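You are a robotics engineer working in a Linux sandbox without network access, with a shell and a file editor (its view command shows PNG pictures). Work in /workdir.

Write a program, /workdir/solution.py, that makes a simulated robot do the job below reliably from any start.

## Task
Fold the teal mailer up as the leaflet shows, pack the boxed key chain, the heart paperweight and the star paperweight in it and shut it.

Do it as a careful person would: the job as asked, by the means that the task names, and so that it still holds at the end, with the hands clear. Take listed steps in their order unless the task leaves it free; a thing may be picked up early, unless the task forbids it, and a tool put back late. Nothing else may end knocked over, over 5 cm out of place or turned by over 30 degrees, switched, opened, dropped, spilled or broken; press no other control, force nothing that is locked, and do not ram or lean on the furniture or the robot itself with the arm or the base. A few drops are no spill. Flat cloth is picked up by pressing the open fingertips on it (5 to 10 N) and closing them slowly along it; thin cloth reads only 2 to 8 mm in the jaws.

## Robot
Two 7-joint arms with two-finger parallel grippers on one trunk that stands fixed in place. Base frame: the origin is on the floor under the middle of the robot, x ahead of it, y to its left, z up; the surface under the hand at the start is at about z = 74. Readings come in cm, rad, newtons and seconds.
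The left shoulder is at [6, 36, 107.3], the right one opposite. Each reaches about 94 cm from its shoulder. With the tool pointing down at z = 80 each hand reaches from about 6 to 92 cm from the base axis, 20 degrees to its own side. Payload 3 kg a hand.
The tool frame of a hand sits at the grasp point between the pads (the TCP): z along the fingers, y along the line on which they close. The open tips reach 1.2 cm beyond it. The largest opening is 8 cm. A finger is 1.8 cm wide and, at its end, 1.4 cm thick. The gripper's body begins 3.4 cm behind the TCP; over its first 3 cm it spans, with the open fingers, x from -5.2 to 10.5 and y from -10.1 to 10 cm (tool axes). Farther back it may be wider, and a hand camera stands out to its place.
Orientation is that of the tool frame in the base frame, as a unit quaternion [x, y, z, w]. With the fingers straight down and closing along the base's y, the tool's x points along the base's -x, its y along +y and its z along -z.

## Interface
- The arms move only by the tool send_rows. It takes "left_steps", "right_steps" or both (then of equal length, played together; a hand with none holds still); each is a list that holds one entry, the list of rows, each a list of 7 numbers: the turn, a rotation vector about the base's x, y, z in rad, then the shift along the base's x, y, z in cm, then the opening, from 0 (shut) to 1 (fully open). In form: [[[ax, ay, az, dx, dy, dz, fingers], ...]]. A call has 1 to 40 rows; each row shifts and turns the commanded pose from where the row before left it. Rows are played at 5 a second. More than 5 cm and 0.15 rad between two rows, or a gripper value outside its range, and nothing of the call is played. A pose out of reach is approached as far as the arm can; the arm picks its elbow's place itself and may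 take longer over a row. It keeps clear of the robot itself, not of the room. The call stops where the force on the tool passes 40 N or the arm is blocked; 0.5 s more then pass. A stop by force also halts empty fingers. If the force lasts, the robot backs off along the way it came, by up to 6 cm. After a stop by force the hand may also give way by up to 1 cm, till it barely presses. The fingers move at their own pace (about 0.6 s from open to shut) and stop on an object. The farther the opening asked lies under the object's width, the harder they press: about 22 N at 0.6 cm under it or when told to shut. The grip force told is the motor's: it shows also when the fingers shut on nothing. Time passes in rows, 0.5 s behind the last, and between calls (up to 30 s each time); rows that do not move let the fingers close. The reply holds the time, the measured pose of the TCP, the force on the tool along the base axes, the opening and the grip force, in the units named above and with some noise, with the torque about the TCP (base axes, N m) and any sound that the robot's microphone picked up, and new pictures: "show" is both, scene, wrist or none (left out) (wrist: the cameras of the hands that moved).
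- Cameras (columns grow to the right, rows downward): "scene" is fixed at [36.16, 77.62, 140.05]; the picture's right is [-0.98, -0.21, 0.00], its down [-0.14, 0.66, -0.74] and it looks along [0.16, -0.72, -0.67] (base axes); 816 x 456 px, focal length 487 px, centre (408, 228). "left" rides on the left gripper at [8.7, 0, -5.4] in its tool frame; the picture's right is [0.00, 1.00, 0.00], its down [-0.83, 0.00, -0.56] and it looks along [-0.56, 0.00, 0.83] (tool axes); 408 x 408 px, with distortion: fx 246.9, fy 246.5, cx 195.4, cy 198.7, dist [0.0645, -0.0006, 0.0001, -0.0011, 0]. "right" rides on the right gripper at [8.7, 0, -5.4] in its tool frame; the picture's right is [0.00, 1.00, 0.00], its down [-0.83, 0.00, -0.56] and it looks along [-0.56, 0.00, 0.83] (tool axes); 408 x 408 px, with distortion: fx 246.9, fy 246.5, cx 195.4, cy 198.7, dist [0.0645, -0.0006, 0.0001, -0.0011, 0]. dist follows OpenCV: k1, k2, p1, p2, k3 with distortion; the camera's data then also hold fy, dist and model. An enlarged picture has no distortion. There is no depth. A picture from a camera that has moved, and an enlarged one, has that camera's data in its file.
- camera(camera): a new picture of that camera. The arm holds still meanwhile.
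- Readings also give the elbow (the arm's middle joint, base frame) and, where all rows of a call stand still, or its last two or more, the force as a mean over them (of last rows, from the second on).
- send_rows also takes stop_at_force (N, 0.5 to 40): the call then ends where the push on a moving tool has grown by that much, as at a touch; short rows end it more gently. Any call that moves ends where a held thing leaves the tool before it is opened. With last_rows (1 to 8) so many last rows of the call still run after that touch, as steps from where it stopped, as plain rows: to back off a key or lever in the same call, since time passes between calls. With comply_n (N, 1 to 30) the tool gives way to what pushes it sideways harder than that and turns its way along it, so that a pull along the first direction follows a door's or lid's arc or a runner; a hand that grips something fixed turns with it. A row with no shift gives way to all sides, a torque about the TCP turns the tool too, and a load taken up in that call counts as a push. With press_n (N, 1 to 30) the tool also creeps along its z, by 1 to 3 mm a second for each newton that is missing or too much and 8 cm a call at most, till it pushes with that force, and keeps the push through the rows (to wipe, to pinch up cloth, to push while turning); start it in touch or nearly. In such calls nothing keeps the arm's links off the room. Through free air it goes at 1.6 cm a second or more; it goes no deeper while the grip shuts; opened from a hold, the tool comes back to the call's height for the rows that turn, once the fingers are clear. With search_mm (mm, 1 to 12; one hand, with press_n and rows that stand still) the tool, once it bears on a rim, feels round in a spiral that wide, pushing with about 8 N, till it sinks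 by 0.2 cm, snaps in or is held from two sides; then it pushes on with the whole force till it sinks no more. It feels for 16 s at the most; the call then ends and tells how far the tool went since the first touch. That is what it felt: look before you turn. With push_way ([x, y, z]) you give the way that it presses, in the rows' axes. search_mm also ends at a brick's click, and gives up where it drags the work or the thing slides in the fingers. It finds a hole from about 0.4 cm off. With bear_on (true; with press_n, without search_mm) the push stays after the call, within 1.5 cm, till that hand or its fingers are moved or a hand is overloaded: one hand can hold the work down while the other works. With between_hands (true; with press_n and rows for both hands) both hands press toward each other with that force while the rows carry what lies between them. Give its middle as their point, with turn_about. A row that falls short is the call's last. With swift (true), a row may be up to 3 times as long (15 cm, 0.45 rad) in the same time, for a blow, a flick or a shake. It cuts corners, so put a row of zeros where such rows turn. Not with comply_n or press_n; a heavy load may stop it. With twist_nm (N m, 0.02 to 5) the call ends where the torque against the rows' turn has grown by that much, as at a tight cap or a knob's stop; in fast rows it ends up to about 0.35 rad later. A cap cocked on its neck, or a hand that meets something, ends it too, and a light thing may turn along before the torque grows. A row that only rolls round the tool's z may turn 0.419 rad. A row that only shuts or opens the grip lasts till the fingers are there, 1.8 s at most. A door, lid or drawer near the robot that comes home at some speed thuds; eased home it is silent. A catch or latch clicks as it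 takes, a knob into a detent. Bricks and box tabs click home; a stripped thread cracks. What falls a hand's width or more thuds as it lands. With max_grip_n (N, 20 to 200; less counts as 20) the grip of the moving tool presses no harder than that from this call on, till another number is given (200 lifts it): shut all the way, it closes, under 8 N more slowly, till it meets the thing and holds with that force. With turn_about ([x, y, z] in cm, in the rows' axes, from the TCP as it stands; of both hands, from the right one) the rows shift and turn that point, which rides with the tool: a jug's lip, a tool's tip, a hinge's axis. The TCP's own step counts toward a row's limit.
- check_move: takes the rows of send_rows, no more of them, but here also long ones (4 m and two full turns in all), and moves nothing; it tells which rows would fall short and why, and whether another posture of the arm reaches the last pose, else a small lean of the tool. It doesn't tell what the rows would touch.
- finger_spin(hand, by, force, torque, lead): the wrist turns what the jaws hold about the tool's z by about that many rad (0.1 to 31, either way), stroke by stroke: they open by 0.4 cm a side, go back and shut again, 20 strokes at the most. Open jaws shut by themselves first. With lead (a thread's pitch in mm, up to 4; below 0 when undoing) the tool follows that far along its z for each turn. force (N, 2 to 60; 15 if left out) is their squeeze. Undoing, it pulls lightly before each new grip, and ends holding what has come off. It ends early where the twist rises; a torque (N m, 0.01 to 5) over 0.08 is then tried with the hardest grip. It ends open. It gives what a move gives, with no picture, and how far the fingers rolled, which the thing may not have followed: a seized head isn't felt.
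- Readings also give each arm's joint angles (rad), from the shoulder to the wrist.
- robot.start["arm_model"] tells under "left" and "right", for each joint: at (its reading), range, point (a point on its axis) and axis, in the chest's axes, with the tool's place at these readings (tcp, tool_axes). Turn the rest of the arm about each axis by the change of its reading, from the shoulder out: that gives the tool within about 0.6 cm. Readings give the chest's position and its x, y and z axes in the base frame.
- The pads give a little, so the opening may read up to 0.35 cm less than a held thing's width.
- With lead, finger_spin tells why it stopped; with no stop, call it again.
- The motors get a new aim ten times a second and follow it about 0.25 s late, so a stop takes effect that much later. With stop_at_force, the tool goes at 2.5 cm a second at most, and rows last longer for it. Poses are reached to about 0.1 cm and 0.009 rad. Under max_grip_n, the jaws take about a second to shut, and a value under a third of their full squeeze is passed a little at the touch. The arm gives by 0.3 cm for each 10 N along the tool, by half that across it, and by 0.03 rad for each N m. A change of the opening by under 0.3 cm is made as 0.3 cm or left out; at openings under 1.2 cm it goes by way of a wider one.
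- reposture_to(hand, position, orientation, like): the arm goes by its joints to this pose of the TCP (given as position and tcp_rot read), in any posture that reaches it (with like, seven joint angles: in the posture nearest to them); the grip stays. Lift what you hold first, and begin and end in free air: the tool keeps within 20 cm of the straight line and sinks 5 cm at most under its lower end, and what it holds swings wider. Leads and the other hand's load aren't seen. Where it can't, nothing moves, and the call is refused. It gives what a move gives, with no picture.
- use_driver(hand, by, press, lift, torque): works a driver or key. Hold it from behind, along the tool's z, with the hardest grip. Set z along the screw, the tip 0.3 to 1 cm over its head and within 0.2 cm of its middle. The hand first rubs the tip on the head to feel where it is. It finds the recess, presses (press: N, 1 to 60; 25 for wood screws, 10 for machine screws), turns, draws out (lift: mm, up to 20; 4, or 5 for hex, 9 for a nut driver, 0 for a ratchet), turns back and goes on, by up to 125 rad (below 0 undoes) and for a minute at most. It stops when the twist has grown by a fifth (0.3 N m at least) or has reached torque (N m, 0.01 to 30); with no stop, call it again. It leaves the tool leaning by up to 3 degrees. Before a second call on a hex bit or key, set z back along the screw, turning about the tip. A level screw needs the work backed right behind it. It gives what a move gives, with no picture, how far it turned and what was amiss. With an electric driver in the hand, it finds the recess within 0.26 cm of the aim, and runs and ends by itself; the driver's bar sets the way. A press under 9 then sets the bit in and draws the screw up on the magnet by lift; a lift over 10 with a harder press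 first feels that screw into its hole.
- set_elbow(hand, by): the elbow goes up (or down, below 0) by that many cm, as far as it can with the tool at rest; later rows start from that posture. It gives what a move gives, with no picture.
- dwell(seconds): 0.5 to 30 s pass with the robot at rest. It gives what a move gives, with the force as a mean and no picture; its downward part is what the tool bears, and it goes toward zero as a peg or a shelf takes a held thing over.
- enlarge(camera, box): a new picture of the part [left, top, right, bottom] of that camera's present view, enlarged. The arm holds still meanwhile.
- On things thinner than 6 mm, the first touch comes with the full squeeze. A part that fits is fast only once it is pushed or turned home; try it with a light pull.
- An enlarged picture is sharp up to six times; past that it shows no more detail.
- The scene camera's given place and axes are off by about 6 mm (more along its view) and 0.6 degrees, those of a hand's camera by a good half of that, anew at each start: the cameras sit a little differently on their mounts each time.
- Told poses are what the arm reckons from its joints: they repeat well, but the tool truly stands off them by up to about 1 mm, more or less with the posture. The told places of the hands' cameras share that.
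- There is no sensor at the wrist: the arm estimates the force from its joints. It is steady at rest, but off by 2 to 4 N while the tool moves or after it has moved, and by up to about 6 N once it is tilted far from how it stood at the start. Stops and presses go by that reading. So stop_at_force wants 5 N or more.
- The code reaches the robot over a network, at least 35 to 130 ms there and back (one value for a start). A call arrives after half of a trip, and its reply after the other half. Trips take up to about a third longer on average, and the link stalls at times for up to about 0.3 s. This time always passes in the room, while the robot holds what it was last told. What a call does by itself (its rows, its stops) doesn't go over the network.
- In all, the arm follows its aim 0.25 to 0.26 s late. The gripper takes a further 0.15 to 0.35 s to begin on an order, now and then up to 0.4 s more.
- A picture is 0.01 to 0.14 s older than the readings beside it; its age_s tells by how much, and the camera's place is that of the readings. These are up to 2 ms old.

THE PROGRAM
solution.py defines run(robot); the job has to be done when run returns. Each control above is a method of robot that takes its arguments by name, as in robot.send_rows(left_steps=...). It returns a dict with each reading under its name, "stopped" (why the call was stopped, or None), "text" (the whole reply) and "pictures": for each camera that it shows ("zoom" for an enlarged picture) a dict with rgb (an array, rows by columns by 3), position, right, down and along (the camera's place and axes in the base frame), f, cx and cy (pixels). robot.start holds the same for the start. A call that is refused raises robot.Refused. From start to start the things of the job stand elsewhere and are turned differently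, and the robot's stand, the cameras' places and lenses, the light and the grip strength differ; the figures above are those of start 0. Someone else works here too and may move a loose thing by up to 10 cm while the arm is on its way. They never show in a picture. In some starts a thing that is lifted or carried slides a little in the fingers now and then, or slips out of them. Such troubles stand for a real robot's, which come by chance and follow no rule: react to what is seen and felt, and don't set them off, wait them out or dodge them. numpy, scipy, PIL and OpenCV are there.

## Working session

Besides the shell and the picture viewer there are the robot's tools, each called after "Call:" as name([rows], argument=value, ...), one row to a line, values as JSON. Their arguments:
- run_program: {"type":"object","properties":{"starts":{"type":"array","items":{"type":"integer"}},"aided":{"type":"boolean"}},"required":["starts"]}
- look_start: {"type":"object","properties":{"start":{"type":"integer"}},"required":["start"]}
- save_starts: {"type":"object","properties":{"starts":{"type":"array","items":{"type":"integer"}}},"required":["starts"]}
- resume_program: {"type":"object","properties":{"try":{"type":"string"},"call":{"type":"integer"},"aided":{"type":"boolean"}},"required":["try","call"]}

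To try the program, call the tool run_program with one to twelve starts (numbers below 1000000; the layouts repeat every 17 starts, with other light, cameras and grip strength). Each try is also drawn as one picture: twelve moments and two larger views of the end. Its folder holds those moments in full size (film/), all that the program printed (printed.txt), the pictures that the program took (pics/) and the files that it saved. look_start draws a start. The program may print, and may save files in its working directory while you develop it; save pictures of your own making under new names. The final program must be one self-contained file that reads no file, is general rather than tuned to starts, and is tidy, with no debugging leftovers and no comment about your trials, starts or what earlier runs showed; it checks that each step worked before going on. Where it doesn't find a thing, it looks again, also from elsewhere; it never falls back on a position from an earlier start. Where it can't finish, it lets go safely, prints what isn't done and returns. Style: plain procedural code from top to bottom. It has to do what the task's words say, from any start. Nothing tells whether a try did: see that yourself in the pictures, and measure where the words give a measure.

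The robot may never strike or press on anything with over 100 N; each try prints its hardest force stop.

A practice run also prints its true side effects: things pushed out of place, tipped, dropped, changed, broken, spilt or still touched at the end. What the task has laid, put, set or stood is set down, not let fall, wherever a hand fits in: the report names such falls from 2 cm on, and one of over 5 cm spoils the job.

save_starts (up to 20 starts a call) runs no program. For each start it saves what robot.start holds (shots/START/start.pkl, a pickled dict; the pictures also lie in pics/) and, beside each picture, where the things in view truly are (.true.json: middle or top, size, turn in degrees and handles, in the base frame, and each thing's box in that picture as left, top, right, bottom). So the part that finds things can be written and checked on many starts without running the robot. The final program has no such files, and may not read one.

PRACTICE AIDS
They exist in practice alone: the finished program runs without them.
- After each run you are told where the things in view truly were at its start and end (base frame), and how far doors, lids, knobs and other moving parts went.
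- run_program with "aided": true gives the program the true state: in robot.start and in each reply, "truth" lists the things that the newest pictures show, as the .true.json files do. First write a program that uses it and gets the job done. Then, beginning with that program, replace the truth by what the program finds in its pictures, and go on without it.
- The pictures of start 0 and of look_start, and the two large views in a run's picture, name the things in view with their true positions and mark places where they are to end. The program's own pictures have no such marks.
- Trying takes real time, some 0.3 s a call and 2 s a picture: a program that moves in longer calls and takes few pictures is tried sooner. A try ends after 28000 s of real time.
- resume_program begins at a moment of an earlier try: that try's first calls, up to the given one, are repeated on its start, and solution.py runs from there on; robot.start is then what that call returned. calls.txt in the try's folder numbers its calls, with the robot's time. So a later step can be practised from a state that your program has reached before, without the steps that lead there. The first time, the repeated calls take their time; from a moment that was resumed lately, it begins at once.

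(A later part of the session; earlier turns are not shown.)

```bash
cd /workdir; ls; ls dev dev/v2; wc -l dev/v2/*.py
```

```text
dev
pics
runs
shots
solution.py
start0
tmp
dev:
core.py
e1.py
e10.py
e11.py
e12.py
e13.py
e14.py
e15.py
e16.py
e17.py
e2.py
e3.py
e4.py
e5.py
e6.py
e7.py
e8.py
e9.py
fold.py
k1.py
k2.py
layouts.py
lib.py
lid.py
m1.py
m2.py
m3.py
m4.py
m5.py
m6.py
mk.sh
o2.py
ortho.py
sheet.py
sides.py
sim.py
t1.py
t2.py
t3.py
t4.py
t5.py
t6.py
t7.py
t8.py
t9.py
ts.py
tv.py
v2
vt.py

dev/v2:
a_core.py
b_see.py
build.sh
c_look.py
d_walls.py
e_sides.py
f_lid.py
g_run.py
z_dev.py
  161 dev/v2/a_core.py
  167 dev/v2/b_see.py
  154 dev/v2/c_look.py
  185 dev/v2/d_walls.py
  115 dev/v2/e_sides.py
  112 dev/v2/f_lid.py
   16 dev/v2/g_run.py
   59 dev/v2/z_dev.py
  969 total
```

```bash
cd /workdir/dev/v2; cat build.sh; cat a_core.py b_see.py
```

```text
cd /workdir/dev/v2; cat [a-g]_*.py z_dev.py > /workdir/solution.py; [ -n "$1" ] && echo "$1" >> /workdir/solution.py; python -m py_compile /workdir/solution.py
"""Fold the teal mailer, pack the three things in it and shut it.

Lengths are in cm and angles in degrees. Places are given in the mailer's frame: the origin is on the table under the
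middle of its base, X runs along its length, Y toward the lid and Z up. A side is -1 (left) or 1 (right), for the hands
as well as for the mailer's parts; an end is -1 (front) or 1 (back).
"""
from types import SimpleNamespace

import cv2
import numpy as np
from scipy.ndimage import map_coordinates
from scipy.optimize import least_squares
from scipy.spatial.transform import Rotation

LEFT, RIGHT = -1, 1
FRONT, BACK = -1, 1
HAND = {LEFT: 'left', RIGHT: 'right'}
X, Y, Z = np.eye(3)
TABLE = 74.0
HALF = 0.145  # half the card's thickness
WORK_PLACE, WORK_YAW = np.array([48.0, 10.0, TABLE]), -90.0  # where both hands reach all round the mailer

job = SimpleNamespace()


class Failed(Exception):
    """A step did not work."""


# ---------------------------------------------------------------- geometry

def vec(*parts):
    return np.array(parts, float)


def unit(v):
    return v / np.linalg.norm(v)


def sin(degrees):
    return np.sin(np.radians(degrees))


def cos(degrees):
    return np.cos(np.radians(degrees))


def wrap(degrees, period=360):
    return (degrees + period / 2) % period - period / 2


def turn(axis, degrees):
    return cv2.Rodrigues(unit(axis) * np.radians(degrees))[0]


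def tool(along, camera):
    """Tool axes with the fingers pointing along one way and the camera on the given side."""
    z = unit(along)
    x = unit(camera - z * (z @ camera))
    return np.column_stack([x, np.cross(z, x), z])


def between(keys, count):
    """Evenly spaced values from key to key, without the first key."""
    keys = np.array(keys, float)
    return [a + (b - a) * k / count for a, b in zip(keys, keys[1:]) for k in range(1, count + 1)]


# ---------------------------------------------------------------- motion

def note(reply):
    job.reading.update(reply)
    job.heard += reply['text'].count('click')
    watch(reply)  # dev
    return reply


def measured(side):
    name = HAND[side]
    return vec(*job.reading[name + '_position']), Rotation.from_quat(job.reading[name + '_tcp_rot']).as_matrix()


def width(side):
    return job.reading[HAND[side] + '_grip_width']


def aim_of(side):
    """The commanded pose of a hand in the mailer's frame."""
    place, axes, _ = job.aim[side]
    frame = turn(Z, job.yaw)
    return frame.T @ (place - job.origin), frame.T @ axes


def base_step(side, place=None, axes=None, opening=None, pace=4.0, rows=1):
    """A way of one leg, given in the base frame; pace is in cm a row, and what is left out stays as it is."""
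    return [{side: (place, axes, opening, pace, rows)}]


def step(side, place=None, axes=None, opening=None, pace=4.0, rows=1):
    """A way of one leg, given in the mailer's frame."""
    frame = turn(Z, job.yaw)
    return base_step(side, None if place is None else job.origin + frame @ place,
                     None if axes is None else frame @ axes, opening, pace, rows)


def through(leg, keys, count):
    """The way that a function of some values gives while they go from key to key."""
    return sum((leg(*values) for values in between(keys, count)), [])


def both(first, second):
    """Two ways played at the same time, leg by leg."""
    count = max(len(first), len(second))
    return [{**a, **b} for a, b in zip(first + [{}] * count, second + [{}] * count)][:count]


def rows_of(legs, aim, split=True):
    """The rows of each hand for a way; aim holds the commanded poses and is carried along."""
    rows = {side: [] for leg in legs for side in leg}
    for leg in legs:
        change, count = {}, 1
        for side in rows:
            old = aim[side]
            *new, pace, least = leg.get(side, (None, None, None, 1, 1))
            aim[side] = tuple(a if b is None else b for a, b in zip(old, new))
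            spin, shift = Rotation.from_matrix(aim[side][1] @ old[1].T).as_rotvec(), aim[side][0] - old[0]
            change[side] = np.concatenate([spin, shift])
            if split:
                count = max(count, least, int(np.ceil(max(np.linalg.norm(shift) / pace, np.linalg.norm(spin) / 0.145))))
        for side in rows:
            rows[side] += [[*map(float, change[side] / count), float(np.clip(aim[side][2] / 8, 0, 1))]] * count
    return rows


def move(legs, **options):
    """Play a way; it fails where a call is stopped or a hand falls short."""
    rows = rows_of(legs, job.aim)
    total = len(next(iter(rows.values())))
    size = int(np.ceil(total / np.ceil(total / 40)))
    for first in range(0, total, size):
        steps = {HAND[side] + '_steps': [rows[side][first:first + size]] for side in rows}
        reply = note(job.robot.send_rows(**steps, **options))
        if reply['stopped']:
            job.aim = {side: (*measured(side), job.aim[side][2]) for side in HAND}
            raise Failed('a move was stopped: %s' % reply['stopped'])
    for side in rows:
        if np.linalg.norm(measured(side)[0] - job.aim[side][0]) > 1.7:
            job.aim[side] = (*measured(side), job.aim[side][2])
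            raise Failed('the %s hand fell short of its aim' % HAND[side])


def reachable(legs):
    rows = rows_of(legs, dict(job.aim), split=False)
    text = job.robot.check_move(**{HAND[side] + '_steps': [rows[side]] for side in rows})['text']
    print('CHECK', text[:600])  # dev
    return 'short' not in text


def need(condition, complaint):
    if not condition:
        raise Failed(complaint)


# ---------------------------------------------------------------- seeing the mailer

def outline(corners, side=1, end=1):
    """Points about 0.8 cm apart round a polygon, mirrored to the given side and end."""
    corners = np.array(corners + corners[:1], float) * (side, end)
    points = [a + (b - a) * part for a, b in zip(corners, corners[1:])
              for part in np.linspace(0, 1, 1 + int(np.linalg.norm(b - a) / 0.8), endpoint=False)]
    return np.column_stack([points, np.zeros(len(points))])


def symmetric(half):
    return half + [(-x, y) for x, y in half[::-1]]


def net():
    """The panels of the blank as it lies flat: parent, a point on the crease, the crease's axis and the outline."""
    ear = [(9.5, 13.35), (12.9, 13), (15.25, 11.65), (15.25, 6.9), (14.8, 6.4), (9.5, 6.4)]
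    wing = [(8.68, 13.75), (9.5, 13.8), (11, 14.5), (12.2, 15.3), (13.5, 16.7), (15.05, 18.8), (15.05, 22.45), (8.68, 24.7)]
    notch = [(9.6, -6.15), (9.6, -13.5), (1.1, -13.5), (0.7, -12.7), (0.1, -12.4)]
    panels = {'base': (None, 0 * X, X, outline(symmetric([(9.82, -6.15), (9.82, 6.15)]))),
              'front': ('base', -6.15 * Y, -X, outline(symmetric(notch))),
              'back': ('base', 6.15 * Y, X, outline(symmetric([(9.6, 6.15), (9.6, 13.44)]))),
              'lid': ('back', 13.44 * Y, X, outline(symmetric([(8.68, 13.44), (8.68, 25.4)]))),
              'tuck': ('lid', 25.4 * Y, X, outline(symmetric([(8.2, 25.4), (8.2, 30.05), (7.6, 31.45), (6.2, 32.05)])))}
    for side in HAND:
        for name, parent, crease, corners, end in (
                ('front ear', 'front', 9.5, ear, FRONT), ('back ear', 'back', 9.5, ear, BACK), ('wing', 'lid', 8.68, wing, 1),
                ('outer', 'base', 9.82, [(9.82, -6.28), (17.15, -6.28), (17.15, 6.28), (9.82, 6.28)], 1),
                ('top', ('outer', side), 17.15, [(17.15, -5.95), (17.8, -5.95), (17.8, 5.95), (17.15, 5.95)], 1),
                ('inner', ('top', side), 17.8, [(17.8, -5.85), (24.9, -5.55), (24.9, 5.55), (17.8, 5.85)], 1)):
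            panels[name, side] = (parent, side * crease * X, -side * Y, outline(corners, side, end))
    return panels


PANELS = net()


def faces(origin, yaw, angle, eye):
    """For each panel, the outline of the face that is turned to the eye, in the base frame."""
    frames, outlines = {None: (turn(Z, yaw), origin + HALF * Z)}, []
    for name, (parent, crease, axis, points) in PANELS.items():
        axes, shift = frames[parent]
        folded = axes @ turn(axis, angle[name])
        frames[name] = folded, shift + (axes - folded) @ crease
        points = points @ folded.T + frames[name][1]
        outlines.append(points + folded[:, 2] * HALF * np.sign((eye - points[0]) @ folded[:, 2]))
    return outlines


def pixels(view, points, error=None):
    """Where points of the base frame lie in a picture; error is the turn and shift of the camera on its mount."""
    error = job.camera_error[view.side] if error is None else error
    x, y, z = ((points - view.eye) @ view.axes @ cv2.Rodrigues(error[:3] / 50)[0] + error[3:]).T
    x, y = np.clip(x / np.maximum(z, 1), -2.5, 2.5), np.clip(y / np.maximum(z, 1), -2.5, 2.5)
    k1, k2, p1, p2, k3 = view.distortion
    r = x * x + y * y
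    scale = 1 + r * (k1 + r * (k2 + r * k3))
    x, y = x * scale + 2 * p1 * x * y + p2 * (r + 2 * x * x), y * scale + p1 * (r + 2 * y * y) + 2 * p2 * x * y
    return np.column_stack([x, y]) * view.focal + view.centre


def painted(shape, polygons):
    mask = np.zeros(shape, np.uint8)
    for polygon in polygons:
        cv2.fillPoly(mask, [np.round(polygon * 16).astype(np.int32)], 1, shift=4)
    return mask


def sample(image, points, outside=0):
    return map_coordinates(image, points.T[::-1], order=1, cval=outside)


def hands_in(view):
    """The part of a picture that the hands may cover."""
    polygons = []
    for side in HAND:
        place, axes = measured(side)
        pad = width(side) / 2
        blocks = [((-1.2, 1.2), (way * (pad - 0.3), way * (pad + thick)), length)
                  for way in (-1, 1) for thick, length in ((1.7, (-1, 1.5)), (3, (-3.4, -1)))]
        if side != view.side:
            blocks += [((-3.5, 3.5), (-10.5, 10.5), (-10, -3.2)), ((-5.5, 10.8), (-2.6, 2.6), (-10, -4.2)),
                       ((-5, 5), (-5, 5), (-28, -10))]
        for block in blocks:
            corners = place + np.stack(np.meshgrid(*block), -1).reshape(-1, 3) @ axes.T
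            if ((corners - view.eye) @ view.axes[:, 2]).max() > 1:
                polygons.append(cv2.convexHull(pixels(view, corners).astype(np.float32))[:, 0])
    return painted(view.teal.shape, polygons) > 0


def take_picture(side):
    picture = note(job.robot.camera(camera=HAND[side]))['pictures'][HAND[side]]
    view = SimpleNamespace(side=side, eye=vec(*picture['position']), distortion=picture['dist'],
                           axes=np.column_stack([picture[name] for name in ('right', 'down', 'along')]),
                           focal=vec(picture['f'], picture['fy']), centre=vec(picture['cx'], picture['cy']))
    view.rgb = cv2.GaussianBlur(picture['rgb'].astype(np.float32), (0, 0), 0.7)
    red, green, blue = np.moveaxis(view.rgb, -1, 0)
    teal = ((green - red > 0.2 * (green + red) + 2) & (green > 0.7 * blue)).astype(np.uint8)
    view.teal = cv2.morphologyEx(teal, cv2.MORPH_CLOSE, np.ones((3, 3)))
    inside, outside = (cv2.distanceTransform(mask, cv2.DIST_L2, cv2.DIST_MASK_PRECISE) for mask in (view.teal, 1 - view.teal))
    view.off_edge = np.where(view.teal, 0.5 - inside, outside - 0.5)
    view.seen = (~hands_in(view) | (view.off_edge < -3)).astype(np.float32)
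    view.vote = view.seen * (2.0 * view.teal - 1)
    keep_view(view, picture)  # dev
    return view


def from_above(view, image, height, cell):
    """A picture redrawn as a map of the level at that height; a cell's column and row give its x and y."""
    x, y = np.meshgrid(np.arange(0, 100, cell), np.arange(-70, 70, cell))
    where = pixels(view, np.column_stack([x.ravel(), y.ravel(), np.full(x.size, TABLE + height)]))
    return cv2.remap(image, where.reshape(*x.shape, 2).astype(np.float32), None, cv2.INTER_LINEAR)


def search_mailer(view):
    """Try the mailer, folded as far as it is, at every place and turn."""
    votes = from_above(view, view.vote, 0, 1)
    best = 0
    for yaw in range(-180, 180, 4):
        shape = painted((71, 71), [face[:, :2] for face in faces(vec(35, 35, 0), yaw, job.angle, 99 * Z)])
        match = cv2.filter2D(votes, -1, shape.astype(np.float32), borderType=cv2.BORDER_CONSTANT)
        if match.max() > best:
            best, (row, column) = match.max(), np.unravel_index(match.argmax(), match.shape)
            job.origin, job.yaw = vec(column, row - 70, TABLE), yaw
    return best / shape.sum()


def rim_points(view, outlines):
    """Tells for each point of the outlines whether it is in sight and on the mailer's silhouette."""
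    polygons = [pixels(view, points) for points in outlines]
    mask, on_rim = painted(view.teal.shape, polygons).astype(np.float32), []
    for polygon in polygons:
        along = np.roll(polygon, -1, 0) - np.roll(polygon, 1, 0)
        across = 3 * along[:, ::-1] * (1, -1) / (np.linalg.norm(along, axis=1, keepdims=True) + 1e-6)
        free = np.minimum(sample(mask, polygon + across, 1), sample(mask, polygon - across, 1)) == 0
        on_rim.append(free & (sample(view.seen, polygon + across) + sample(view.seen, polygon - across) > 1.9))
    return np.concatenate(on_rim)


def fit_mailer(views, creases=(), calibrate=False):
    """Fit the mailer's place, its turn and the given creases to the teal silhouettes; tells how much of the rim then fits."""
    expected = vec(*job.origin[:2], job.yaw, *(job.angle[name] for name in creases), *job.camera_error[LEFT], *job.camera_error[RIGHT])
    count = len(expected) if calibrate else 3 + len(creases)
    spread = vec(3, 3, 8, *[15] * len(creases), *[1.5] * 12)[:count]

    def adopt(values):
        values = np.concatenate([values, expected[count:]])
        job.origin, job.yaw = vec(*values[:2], TABLE), values[2]
        job.angle.update(zip(creases, values[3:]))
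        job.camera_error = {LEFT: values[-12:-6], RIGHT: values[-6:]}

    def outlines(view):
        return faces(job.origin, job.yaw, job.angle, view.eye)

    def misses(values):
        adopt(values)
        gaps = [sample(view.off_edge, pixels(view, np.vstack(outlines(view))[rim]), 9) for view, rim in zip(views, rims)]
        return np.concatenate(gaps + [(values - expected[:count]) / spread])

    values = expected[:count]
    for scale in (8, 4, 2, 1):
        rims = [rim_points(view, outlines(view)) for view in views]
        values = least_squares(misses, values, loss='cauchy', f_scale=scale, x_scale=spread, max_nfev=12).x
        gaps = misses(values)[:-count]
    return np.mean(np.abs(gaps) < 2.5) if len(gaps) > 40 else 0
```

```bash
cd /workdir/dev/v2; cat c_look.py d_walls.py
```

```text
def survey():
    """Find the flat blank and, from several views of it, how the hands' cameras sit on their mounts."""
    def aside(side):
        return base_step(side, vec(40, 3 - side * 40, TABLE + 38), tool(-Z, -X), 8)

    move(both(base_step(LEFT, vec(38, 14, TABLE + 44), tool(-Z, -X), 8), aside(RIGHT)))
    views = [take_picture(LEFT)]
    need(search_mailer(views[0]) > 0.3 and fit_mailer(views) > 0.3, 'the blank was not found')
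    middle = job.origin + turn(Z, job.yaw) @ (9 * Y)
    for side, bearing in ((LEFT, 100), (LEFT, 250), (RIGHT, 180), (RIGHT, 265)):
        way = vec(cos(bearing), sin(bearing), 0)
        move((aside(LEFT) if side != views[-1].side else []) + base_step(side, middle + way * 11 + Z * 32, tool(-Z, way)))
        views.append(take_picture(side))
    need(fit_mailer(views, calibrate=True) > 0.85, 'the views of the blank do not agree')
    job.blank_place = vec(np.clip(middle[0] - 9, 41, WORK_PLACE[0]), *WORK_PLACE[1:])
    job.parking_x = np.clip(middle[0] - 10, 44, 50)
    tell('survey', 0)


def hover(side):
    return step(side, vec(side * 18, -3, 17), turn(Y, side * 15) @ tool(-Z, -Y))


def lookout(side, out=15):
    toward = unit(vec(-side * out, 26, 0))
    return step(side, vec(side * out, -2, 27), tool(0.27 * toward - Z, -toward), 8)


def measure(side, *creases, held=False):
    """Take a picture and fit the mailer to it. A held mailer can only have slid along the wall that is pinched."""
    origin, yaw = job.origin, job.yaw
    view = take_picture(side)
    quality = fit_mailer([view], creases)
    seen(quality, creases)  # dev
    need(quality > 0.5, 'the mailer is not as expected')
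    if held:
        shift = turn(Z, -yaw) @ (job.origin - origin)
        need(abs(shift[1]) < 1.5 and abs(job.yaw - yaw) < 6, 'the mailer has slipped in the hand that holds it')
        job.origin, job.yaw = origin + turn(Z, yaw) @ X * shift[0], yaw
    return view


def look(side, *creases, held=True):
    move(lookout(side))
    return measure(side, *creases, held=held)


# ---------------------------------------------------------------- the things to pack

def star():
    return [(radius * sin(36 * k), radius * cos(36 * k)) for k, radius in enumerate([2.5, 1.3] * 5)]


# the outline about its middle, with the jaws along y; the turn after which that grip repeats; the width in the jaws
THINGS = {'boxed key chain': (symmetric([(4, -2.6), (4, 2.6)]), 180, 5.2),
          'heart paperweight': (symmetric([(0.1, -2.45), (1.2, -1.55), (2, -0.45), (2.3, 0.65), (2, 1.55), (1.3, 1.95), (0.6, 1.85), (0.1, 1.3)]), 180, 4.4),
          'star paperweight': (star(), 36, 4.5)}
THING_HEIGHT, CELL = 1.6, 0.2


def find_things(view):
    """The things in a picture, with middle and turn, and a map of all that is not bare table. All three are bluer than wood."""
    red, green, blue = np.moveaxis(np.log(view.rgb + 8), -1, 0)
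    blueness, redness = blue - 0.77 * green - 0.23 * red, red - green
    clear = (view.seen > 0) & (view.off_edge > 1.5)
    warmest = np.percentile(blueness[clear], 25)
    wood = clear & (np.abs(blueness - warmest) < 0.06)
    odd = (blueness - np.median(blueness[wood]) > 0.085) & clear
    odd, wood_map, redness = (from_above(view, image.astype(np.float32), THING_HEIGHT / 2, CELL)
                              for image in (odd, wood, redness - np.median(redness[wood])))
    odd = cv2.morphologyEx((odd > 0.5).astype(np.uint8), cv2.MORPH_OPEN, np.ones((3, 3)))
    found = {}
    for contour in cv2.findContours(odd, cv2.RETR_EXTERNAL, cv2.CHAIN_APPROX_NONE)[0]:
        moments = cv2.moments(contour)
        area = moments['m00'] * CELL ** 2
        if not 6 < area < 70:
            continue
        column, row = moments['m10'] / moments['m00'], moments['m01'] / moments['m00']
        middle = vec(column * CELL, row * CELL - 70, TABLE)
        name = list(THINGS)[0 if area > 29 else 1 if cv2.getRectSubPix(redness, (7, 7), (column, row)).mean() > -0.12 else 2]
        blob = painted((71, 71), [contour[:, 0] - (column - 35, row - 35)])
        slant = (middle - view.eye)[:2] / (view.eye[2] - TABLE) * THING_HEIGHT
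        for yaw in range(0, 360, 3):
            top = np.array(THINGS[name][0]) @ turn(Z, yaw)[:2, :2].T
            shape = painted((71, 71), [(top + slant * level) / CELL + 35 for level in np.linspace(-0.5, 0.5, 5)])
            match = (shape & blob).sum() / (shape | blob).sum()
            if match > found.get(name, (0.7,))[0]:
                found[name] = match, middle, yaw
    things_seen(found)  # dev
    return {name: pose for name, (_, *pose) in found.items()}, wood_map


def over_things(place, height):
    """The right hand's camera over a place of the table."""
    return base_step(RIGHT, vec(max(place[0] - 2, 40), place[1], TABLE + height), tool(-Z, -X), 8)


def seek(name):
    """Look for a thing where it was last seen, then over the whole right half of the table."""
    last = [(job.things[name][0], 20)] if name in job.things else []
    for place, height in last + [(vec(44, -22), 36), (vec(50, -45), 30), (vec(58, -12), 30), (vec(40, -2), 34)]:
        move(over_things(place, height))
        found, _ = find_things(take_picture(RIGHT))
        job.things.update(found)
        if name in found:
            return
    raise Failed('the %s was not found' % name)


def pick(name):
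    """Go over the thing until a last look from close by agrees with the hand's place, and grip it."""
    _, period, size = THINGS[name]
    seek(name)
    for _ in range(4):
        middle, yaw = job.things[name]
        axes = turn(Z, wrap(yaw, period)) @ tool(-Z, -X)
        move(base_step(RIGHT, middle + Z * 9, axes, 8))
        found, _ = find_things(take_picture(RIGHT))
        job.things.update(found)
        if name not in found:
            seek(name)
        elif np.linalg.norm(found[name][0] - middle) < 1.5:
            break
    else:
        raise Failed('the %s does not stay in place' % name)
    middle = found[name][0]
    move(base_step(RIGHT, middle + Z * 3.6, opening=size + 2.4, pace=2))
    move(base_step(RIGHT, middle + Z * 1.7, pace=0.5), stop_at_force=12)
    move(base_step(RIGHT, opening=size - 2, rows=5)); tell('gripped', 0)
    need(size - 1.4 < width(RIGHT) < size + 0.6, 'the %s is not in the jaws' % name)


def park(name):
    """Carry a thing, low over the table, to a free spot out of the way of the folding."""
    pick(name)
    others = [middle for other, (middle, _) in job.things.items() if other != name]
    spots = [vec(job.parking_x + x, y, TABLE) for x in (0, 10) for y in (-36, -46, -56)]
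    spot = next(spot for spot in spots if all(np.linalg.norm(spot - other) > 9 for other in others))
    move(base_step(RIGHT, job.aim[RIGHT][0] + Z * 2.5, pace=1.5) + base_step(RIGHT, spot + Z * 4.2, tool(-Z, -X))
         + base_step(RIGHT, spot + Z * 1.75, pace=0.8))
    job.things[name] = spot, 0
    move(base_step(RIGHT, opening=width(RIGHT) + 2, rows=4) + base_step(RIGHT, spot + Z * 9))


def clear_table():
    for name in THINGS:
        if name not in job.things:
            seek(name)
    for name in sorted(THINGS, key=lambda name: job.things[name][0][1]):
        if job.things[name][0][1] > -34:
            park(name)
    move(over_things(vec(46, -36), 30)); tell('cleared', 0)


# ---------------------------------------------------------------- turning the blank

def lid_frame(wall, lid):
    """A point on the lid's crease and the lid's axes: across it, along it and its inner normal."""
    return vec(0, 6.15 + 7.29 * cos(wall), HALF + 7.29 * sin(wall)), turn(X, wall + lid)


def wing_pinch(grip, wall, lid, wing):
    """The pose of a pinch on a wing's tip; a grip names the hand, the wing's side and the end that the camera is on."""
    origin, axes = lid_frame(wall, lid)
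    out = axes @ vec(grip.side * cos(wing), 0, sin(wing))
    return origin + axes @ vec(grip.side * 8.68, 7.2, 0) + out * 6.07, tool(-out, axes[:, 1] * grip.camera)


def over_wing(grip):
    return step(grip.hand, vec(grip.side * 12, 18 + grip.camera * -2, 17), tool(-Z, Y * grip.camera), 8)


def prise_wing(grip):
    """Squeeze the wing against a fingertip that stands on the lid, and tilt the hand: the crease takes a set."""
    hand, out = grip.hand, grip.side * X
    gap, axis = 5.77, np.cross(out, Z)
    axes = turn(axis, -1.6) @ tool(-Z, Y * grip.camera)
    touch = vec(0, 20.6, HALF + 1.185) + out * (14.85 - gap / 2)
    pressed = touch - Z * 0.65
    move(step(hand, touch + Z * 3, axes, gap + 1.4) + step(hand, touch + Z * 0.7, pace=1.5) + step(hand, touch, pace=0.25, rows=4))
    move(step(hand, opening=gap, rows=2))
    move(step(hand, pressed, pace=0.3))
    move(step(hand, opening=gap - 0.42, rows=2))
    pivot = pressed - turn(axis, -1.6) @ (out * (width(hand) / 2 + 1.4) + Z * 1.2)

    def tilted(angle, lift=0):
        place = pivot + turn(axis, angle) @ (pressed - pivot) + Z * (lift - 0.15 * min(1, angle / 10))
        return step(hand, place, turn(axis, angle) @ axes, pace=0.3 if lift else 4)

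    move(through(tilted, [[0], [35]], 12) + step(hand, rows=3) + tilted(35, 0.85))
    move(step(hand, opening=gap + 1.5, rows=3) + step(hand, aim_of(hand)[0] + Z * 4, pace=1.5))


def hook_wing(grip):
    """Slip a finger under the raised wing and pinch it."""
    hand, out, angle = grip.hand, grip.side * X, job.angle['wing', grip.side]
    edge = vec(grip.side * 8.68, 20.6, 0) + 6.37 * (out * cos(angle) + Z * sin(angle))
    place, axes = wing_pinch(grip, 0, 0, 57)
    along, under = -axes[:, 2], out * sin(57) - Z * cos(57)
    depth = min(1.5, (edge[2] - 0.2 - 1.4 * cos(57)) / sin(57))
    ready = edge + along * (1.2 - depth) - under * 1.35
    move(step(hand, ready + out * 3 + Z * 4, axes, 3) + step(hand, ready + out * 1.5, pace=1.5) + step(hand, ready, pace=0.8, rows=3))
    move(step(hand, ready - under * 0.6, opening=0, rows=4) + step(hand, place, pace=0.7) + step(hand, *wing_pinch(grip, 0, 0, 65)))
    job.angle['wing', grip.side] = 65; tell('hook')
    need(width(hand) > 0.12, 'the wing is not in the jaws')


def dragged(hand, place, axes, origin):
    """The way of a hand that pinches the mailer and brings it to that origin, turning it about the blank's middle."""
    start, goal = job.origin + turn(Z, job.yaw) @ (9 * Y), origin + turn(Z, WORK_YAW) @ (9 * Y)
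    change = wrap(WORK_YAW - job.yaw)

    def leg(part):
        frame = turn(Z, job.yaw + change * part)
        return base_step(hand, start + (goal - start) * part + frame @ (place - 9 * Y), frame @ axes, pace=2.5)

    return through(leg, [[0], [1]], 2 + int(abs(change) / 8))


def drag(hand, origin):
    move(dragged(hand, *aim_of(hand), origin))
    job.origin, job.yaw = origin, WORK_YAW


def stand_by(side):
    return base_step(side, vec(46, 6 - side * 36, TABLE + 30), tool(-Z, -X))


def choose_grip():
    """The first wing grip that an arm can take and carry to the blank's place; the left hand on the left wing if it can."""
    for hand, side, camera in ((LEFT, LEFT, FRONT), (RIGHT, RIGHT, FRONT), (LEFT, RIGHT, FRONT), (LEFT, LEFT, BACK), (RIGHT, RIGHT, BACK)):
        grip = SimpleNamespace(hand=hand, side=side, camera=camera)
        place, axes = wing_pinch(grip, 0, 0, 53)
        way = (over_wing(grip) + step(hand, vec(side * 12, 20.6, 1.5)) + step(hand, place + vec(side * 5, 0, -2), axes)
               + step(hand, place, axes) + dragged(hand, *wing_pinch(grip, 0, 0, 65), job.blank_place))
        if reachable(way):
            return grip
    raise Failed('no wing can be reached')


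def turn_blank():
    """Bring the blank square before the robot, the lid pointing away; the left hand ends up holding the left wing."""
    move(both(stand_by(LEFT), stand_by(RIGHT)))
    while True:
        grip = choose_grip(); print(grip)  # dev-tail
        wing = 'wing', grip.side
        for attempt in range(5):
            move(over_wing(grip))
            measure(grip.hand, wing)
            if job.angle[wing] > 18:
                break
            prise_wing(grip); tell('prise')
            job.angle[wing] = job.angle[wing] / 2 + 14
        need(job.angle[wing] > 12, 'the wing does not stay raised')
        hook_wing(grip)
        drag(grip.hand, job.blank_place); tell('drag')
        if (grip.hand, grip.side, grip.camera) == (LEFT, LEFT, FRONT):
            break
        place, axes = wing_pinch(grip, 0, 0, 45)
        move(step(grip.hand, place, axes) + step(grip.hand, opening=4, rows=3) + step(grip.hand, place - axes[:, 2] * 7) + stand_by(grip.hand))
        job.angle[wing] = 33
    look(RIGHT, ('wing', LEFT), ('wing', RIGHT), held=False)
    return grip


# ---------------------------------------------------------------- the front and back wall

def crease_front():
    """The hand on the wing lifts the blank, so that the other one can take the front wall and fold it far over."""
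    def pinch(angle):
        out = vec(0, -cos(angle), sin(angle))
        return vec(-2.8, -6.15, HALF) + out * 6.5, tool(-out - X * 0.25 * (angle - 52) / 70, X)

    def press(angle, lean=0):
        edge = vec(-2.8, -6.15, HALF) + turn(X, -angle) @ vec(0, -5.5, -HALF)
        return step(RIGHT, edge + turn(X, -lean) @ vec(0, 1.5, 1.38), turn(X, -lean) @ tool(-Z - X * 0.25, X), 3, pace=1)

    place, axes = aim_of(LEFT)
    along, under = vec(0, -cos(52), sin(52)), vec(0, -sin(52), -cos(52))
    ready = vec(-2.8, -13.5, 3.6) - along - under * 1.9
    move(both(step(LEFT, place + Z * 3.4, turn(X, -5) @ axes, pace=1), step(RIGHT, ready + vec(0, -3.5, 5), pinch(52)[1], 4)))
    move(step(RIGHT, ready - Y * 3, pace=2) + step(RIGHT, ready, pace=1) + step(LEFT, place, axes, pace=1)); tell('lowered')
    move(step(RIGHT, ready - under * 0.5 + Y * 0.7, opening=0, rows=4) + step(RIGHT, *pinch(52), pace=0.7)); tell('pinched')
    need(width(RIGHT) > 0.12, 'the front wall is not in the jaws')
    move(through(lambda angle: step(RIGHT, *pinch(angle)), [[52], [122]], 8))
    move(press(122, 32) + step(RIGHT, rows=2) + through(press, [(122, 32), (140, 0)], 5))
    for angle in (146, 152, 157, 162, 166):
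        move(press(angle))
    move(step(RIGHT, rows=30)); tell('held')
    move(through(press, [[166], [88]], 8) + step(RIGHT, vec(0, -5, 12)))
    job.angle.update({'front': 90, ('front ear', LEFT): -32, ('front ear', RIGHT): -32})


def front_grip(side, wall=87):
    return vec(side * 6.4, -6.15 - 6.3 * cos(wall), 6.5), turn(X, 90 - wall) @ turn(Y, side * 26) @ tool(-Z, side * X)


def hold_front(side, wall):
    """Pinch the front wall near its end and press the mailer on the table."""
    place, axes = front_grip(side, wall)
    move(step(side, place + vec(side * 2, 0, 6), axes, 5) + step(side, place, pace=2) + step(side, opening=0, rows=4)
         + step(side, place - Z * 0.45, pace=0.25))
    job.angle['front'] = wall; tell('holds')
    need(0.12 < width(side) < 0.5, 'the front wall is not in the jaws')


def release_front(side):
    place = aim_of(side)[0] + Z * 0.45
    move(step(side, place, pace=0.25) + step(side, opening=3, rows=4) + step(side, place + vec(side * 1.5, 0, 6)) + hover(side))


def fold_back(grip):
    """Raise the back wall by the wing and bend it well over, so that it stays up."""
    def leg(wall, lid, wing):
        place, axes = wing_pinch(grip, wall, lid, wing)
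        return step(LEFT, place - Z * 0.1, axes, pace=1.8)

    move(through(leg, [(0, 0, 65), (35, 0, 50), (75, -3, 30), (95, -40, 30), (115, -72, 30), (138, -100, 30)], 5) + step(LEFT, rows=15)); tell('138')
    need(width(LEFT) > 0.12, 'the wing has slipped from the jaws')
    move(through(leg, [(138, -100, 30), (110, -76, 30), (80, -45, 33)], 5))
    place, axes = aim_of(LEFT)
    move(step(LEFT, opening=4, rows=3) + step(LEFT, place - axes[:, 2] * 5) + hover(LEFT)); tell('free')
    job.angle.update({'back': 64, 'lid': -47, ('wing', LEFT): 33})


def raise_walls():
    grip = turn_blank()
    crease_front()
    hold_front(RIGHT, 87)
    fold_back(grip)
    look(LEFT, 'back', 'lid', ('wing', LEFT), ('front ear', LEFT), ('back ear', LEFT))
    need(job.angle['back'] > 50, 'the back wall does not stay up')
    if np.linalg.norm(job.origin - WORK_PLACE) > 1.5:
        move(step(RIGHT, aim_of(RIGHT)[0] + Z * 0.55, pace=0.3))
        drag(RIGHT, WORK_PLACE)
        move(step(RIGHT, aim_of(RIGHT)[0] - Z * 0.55, pace=0.3))
        look(LEFT, 'back', 'lid')
```

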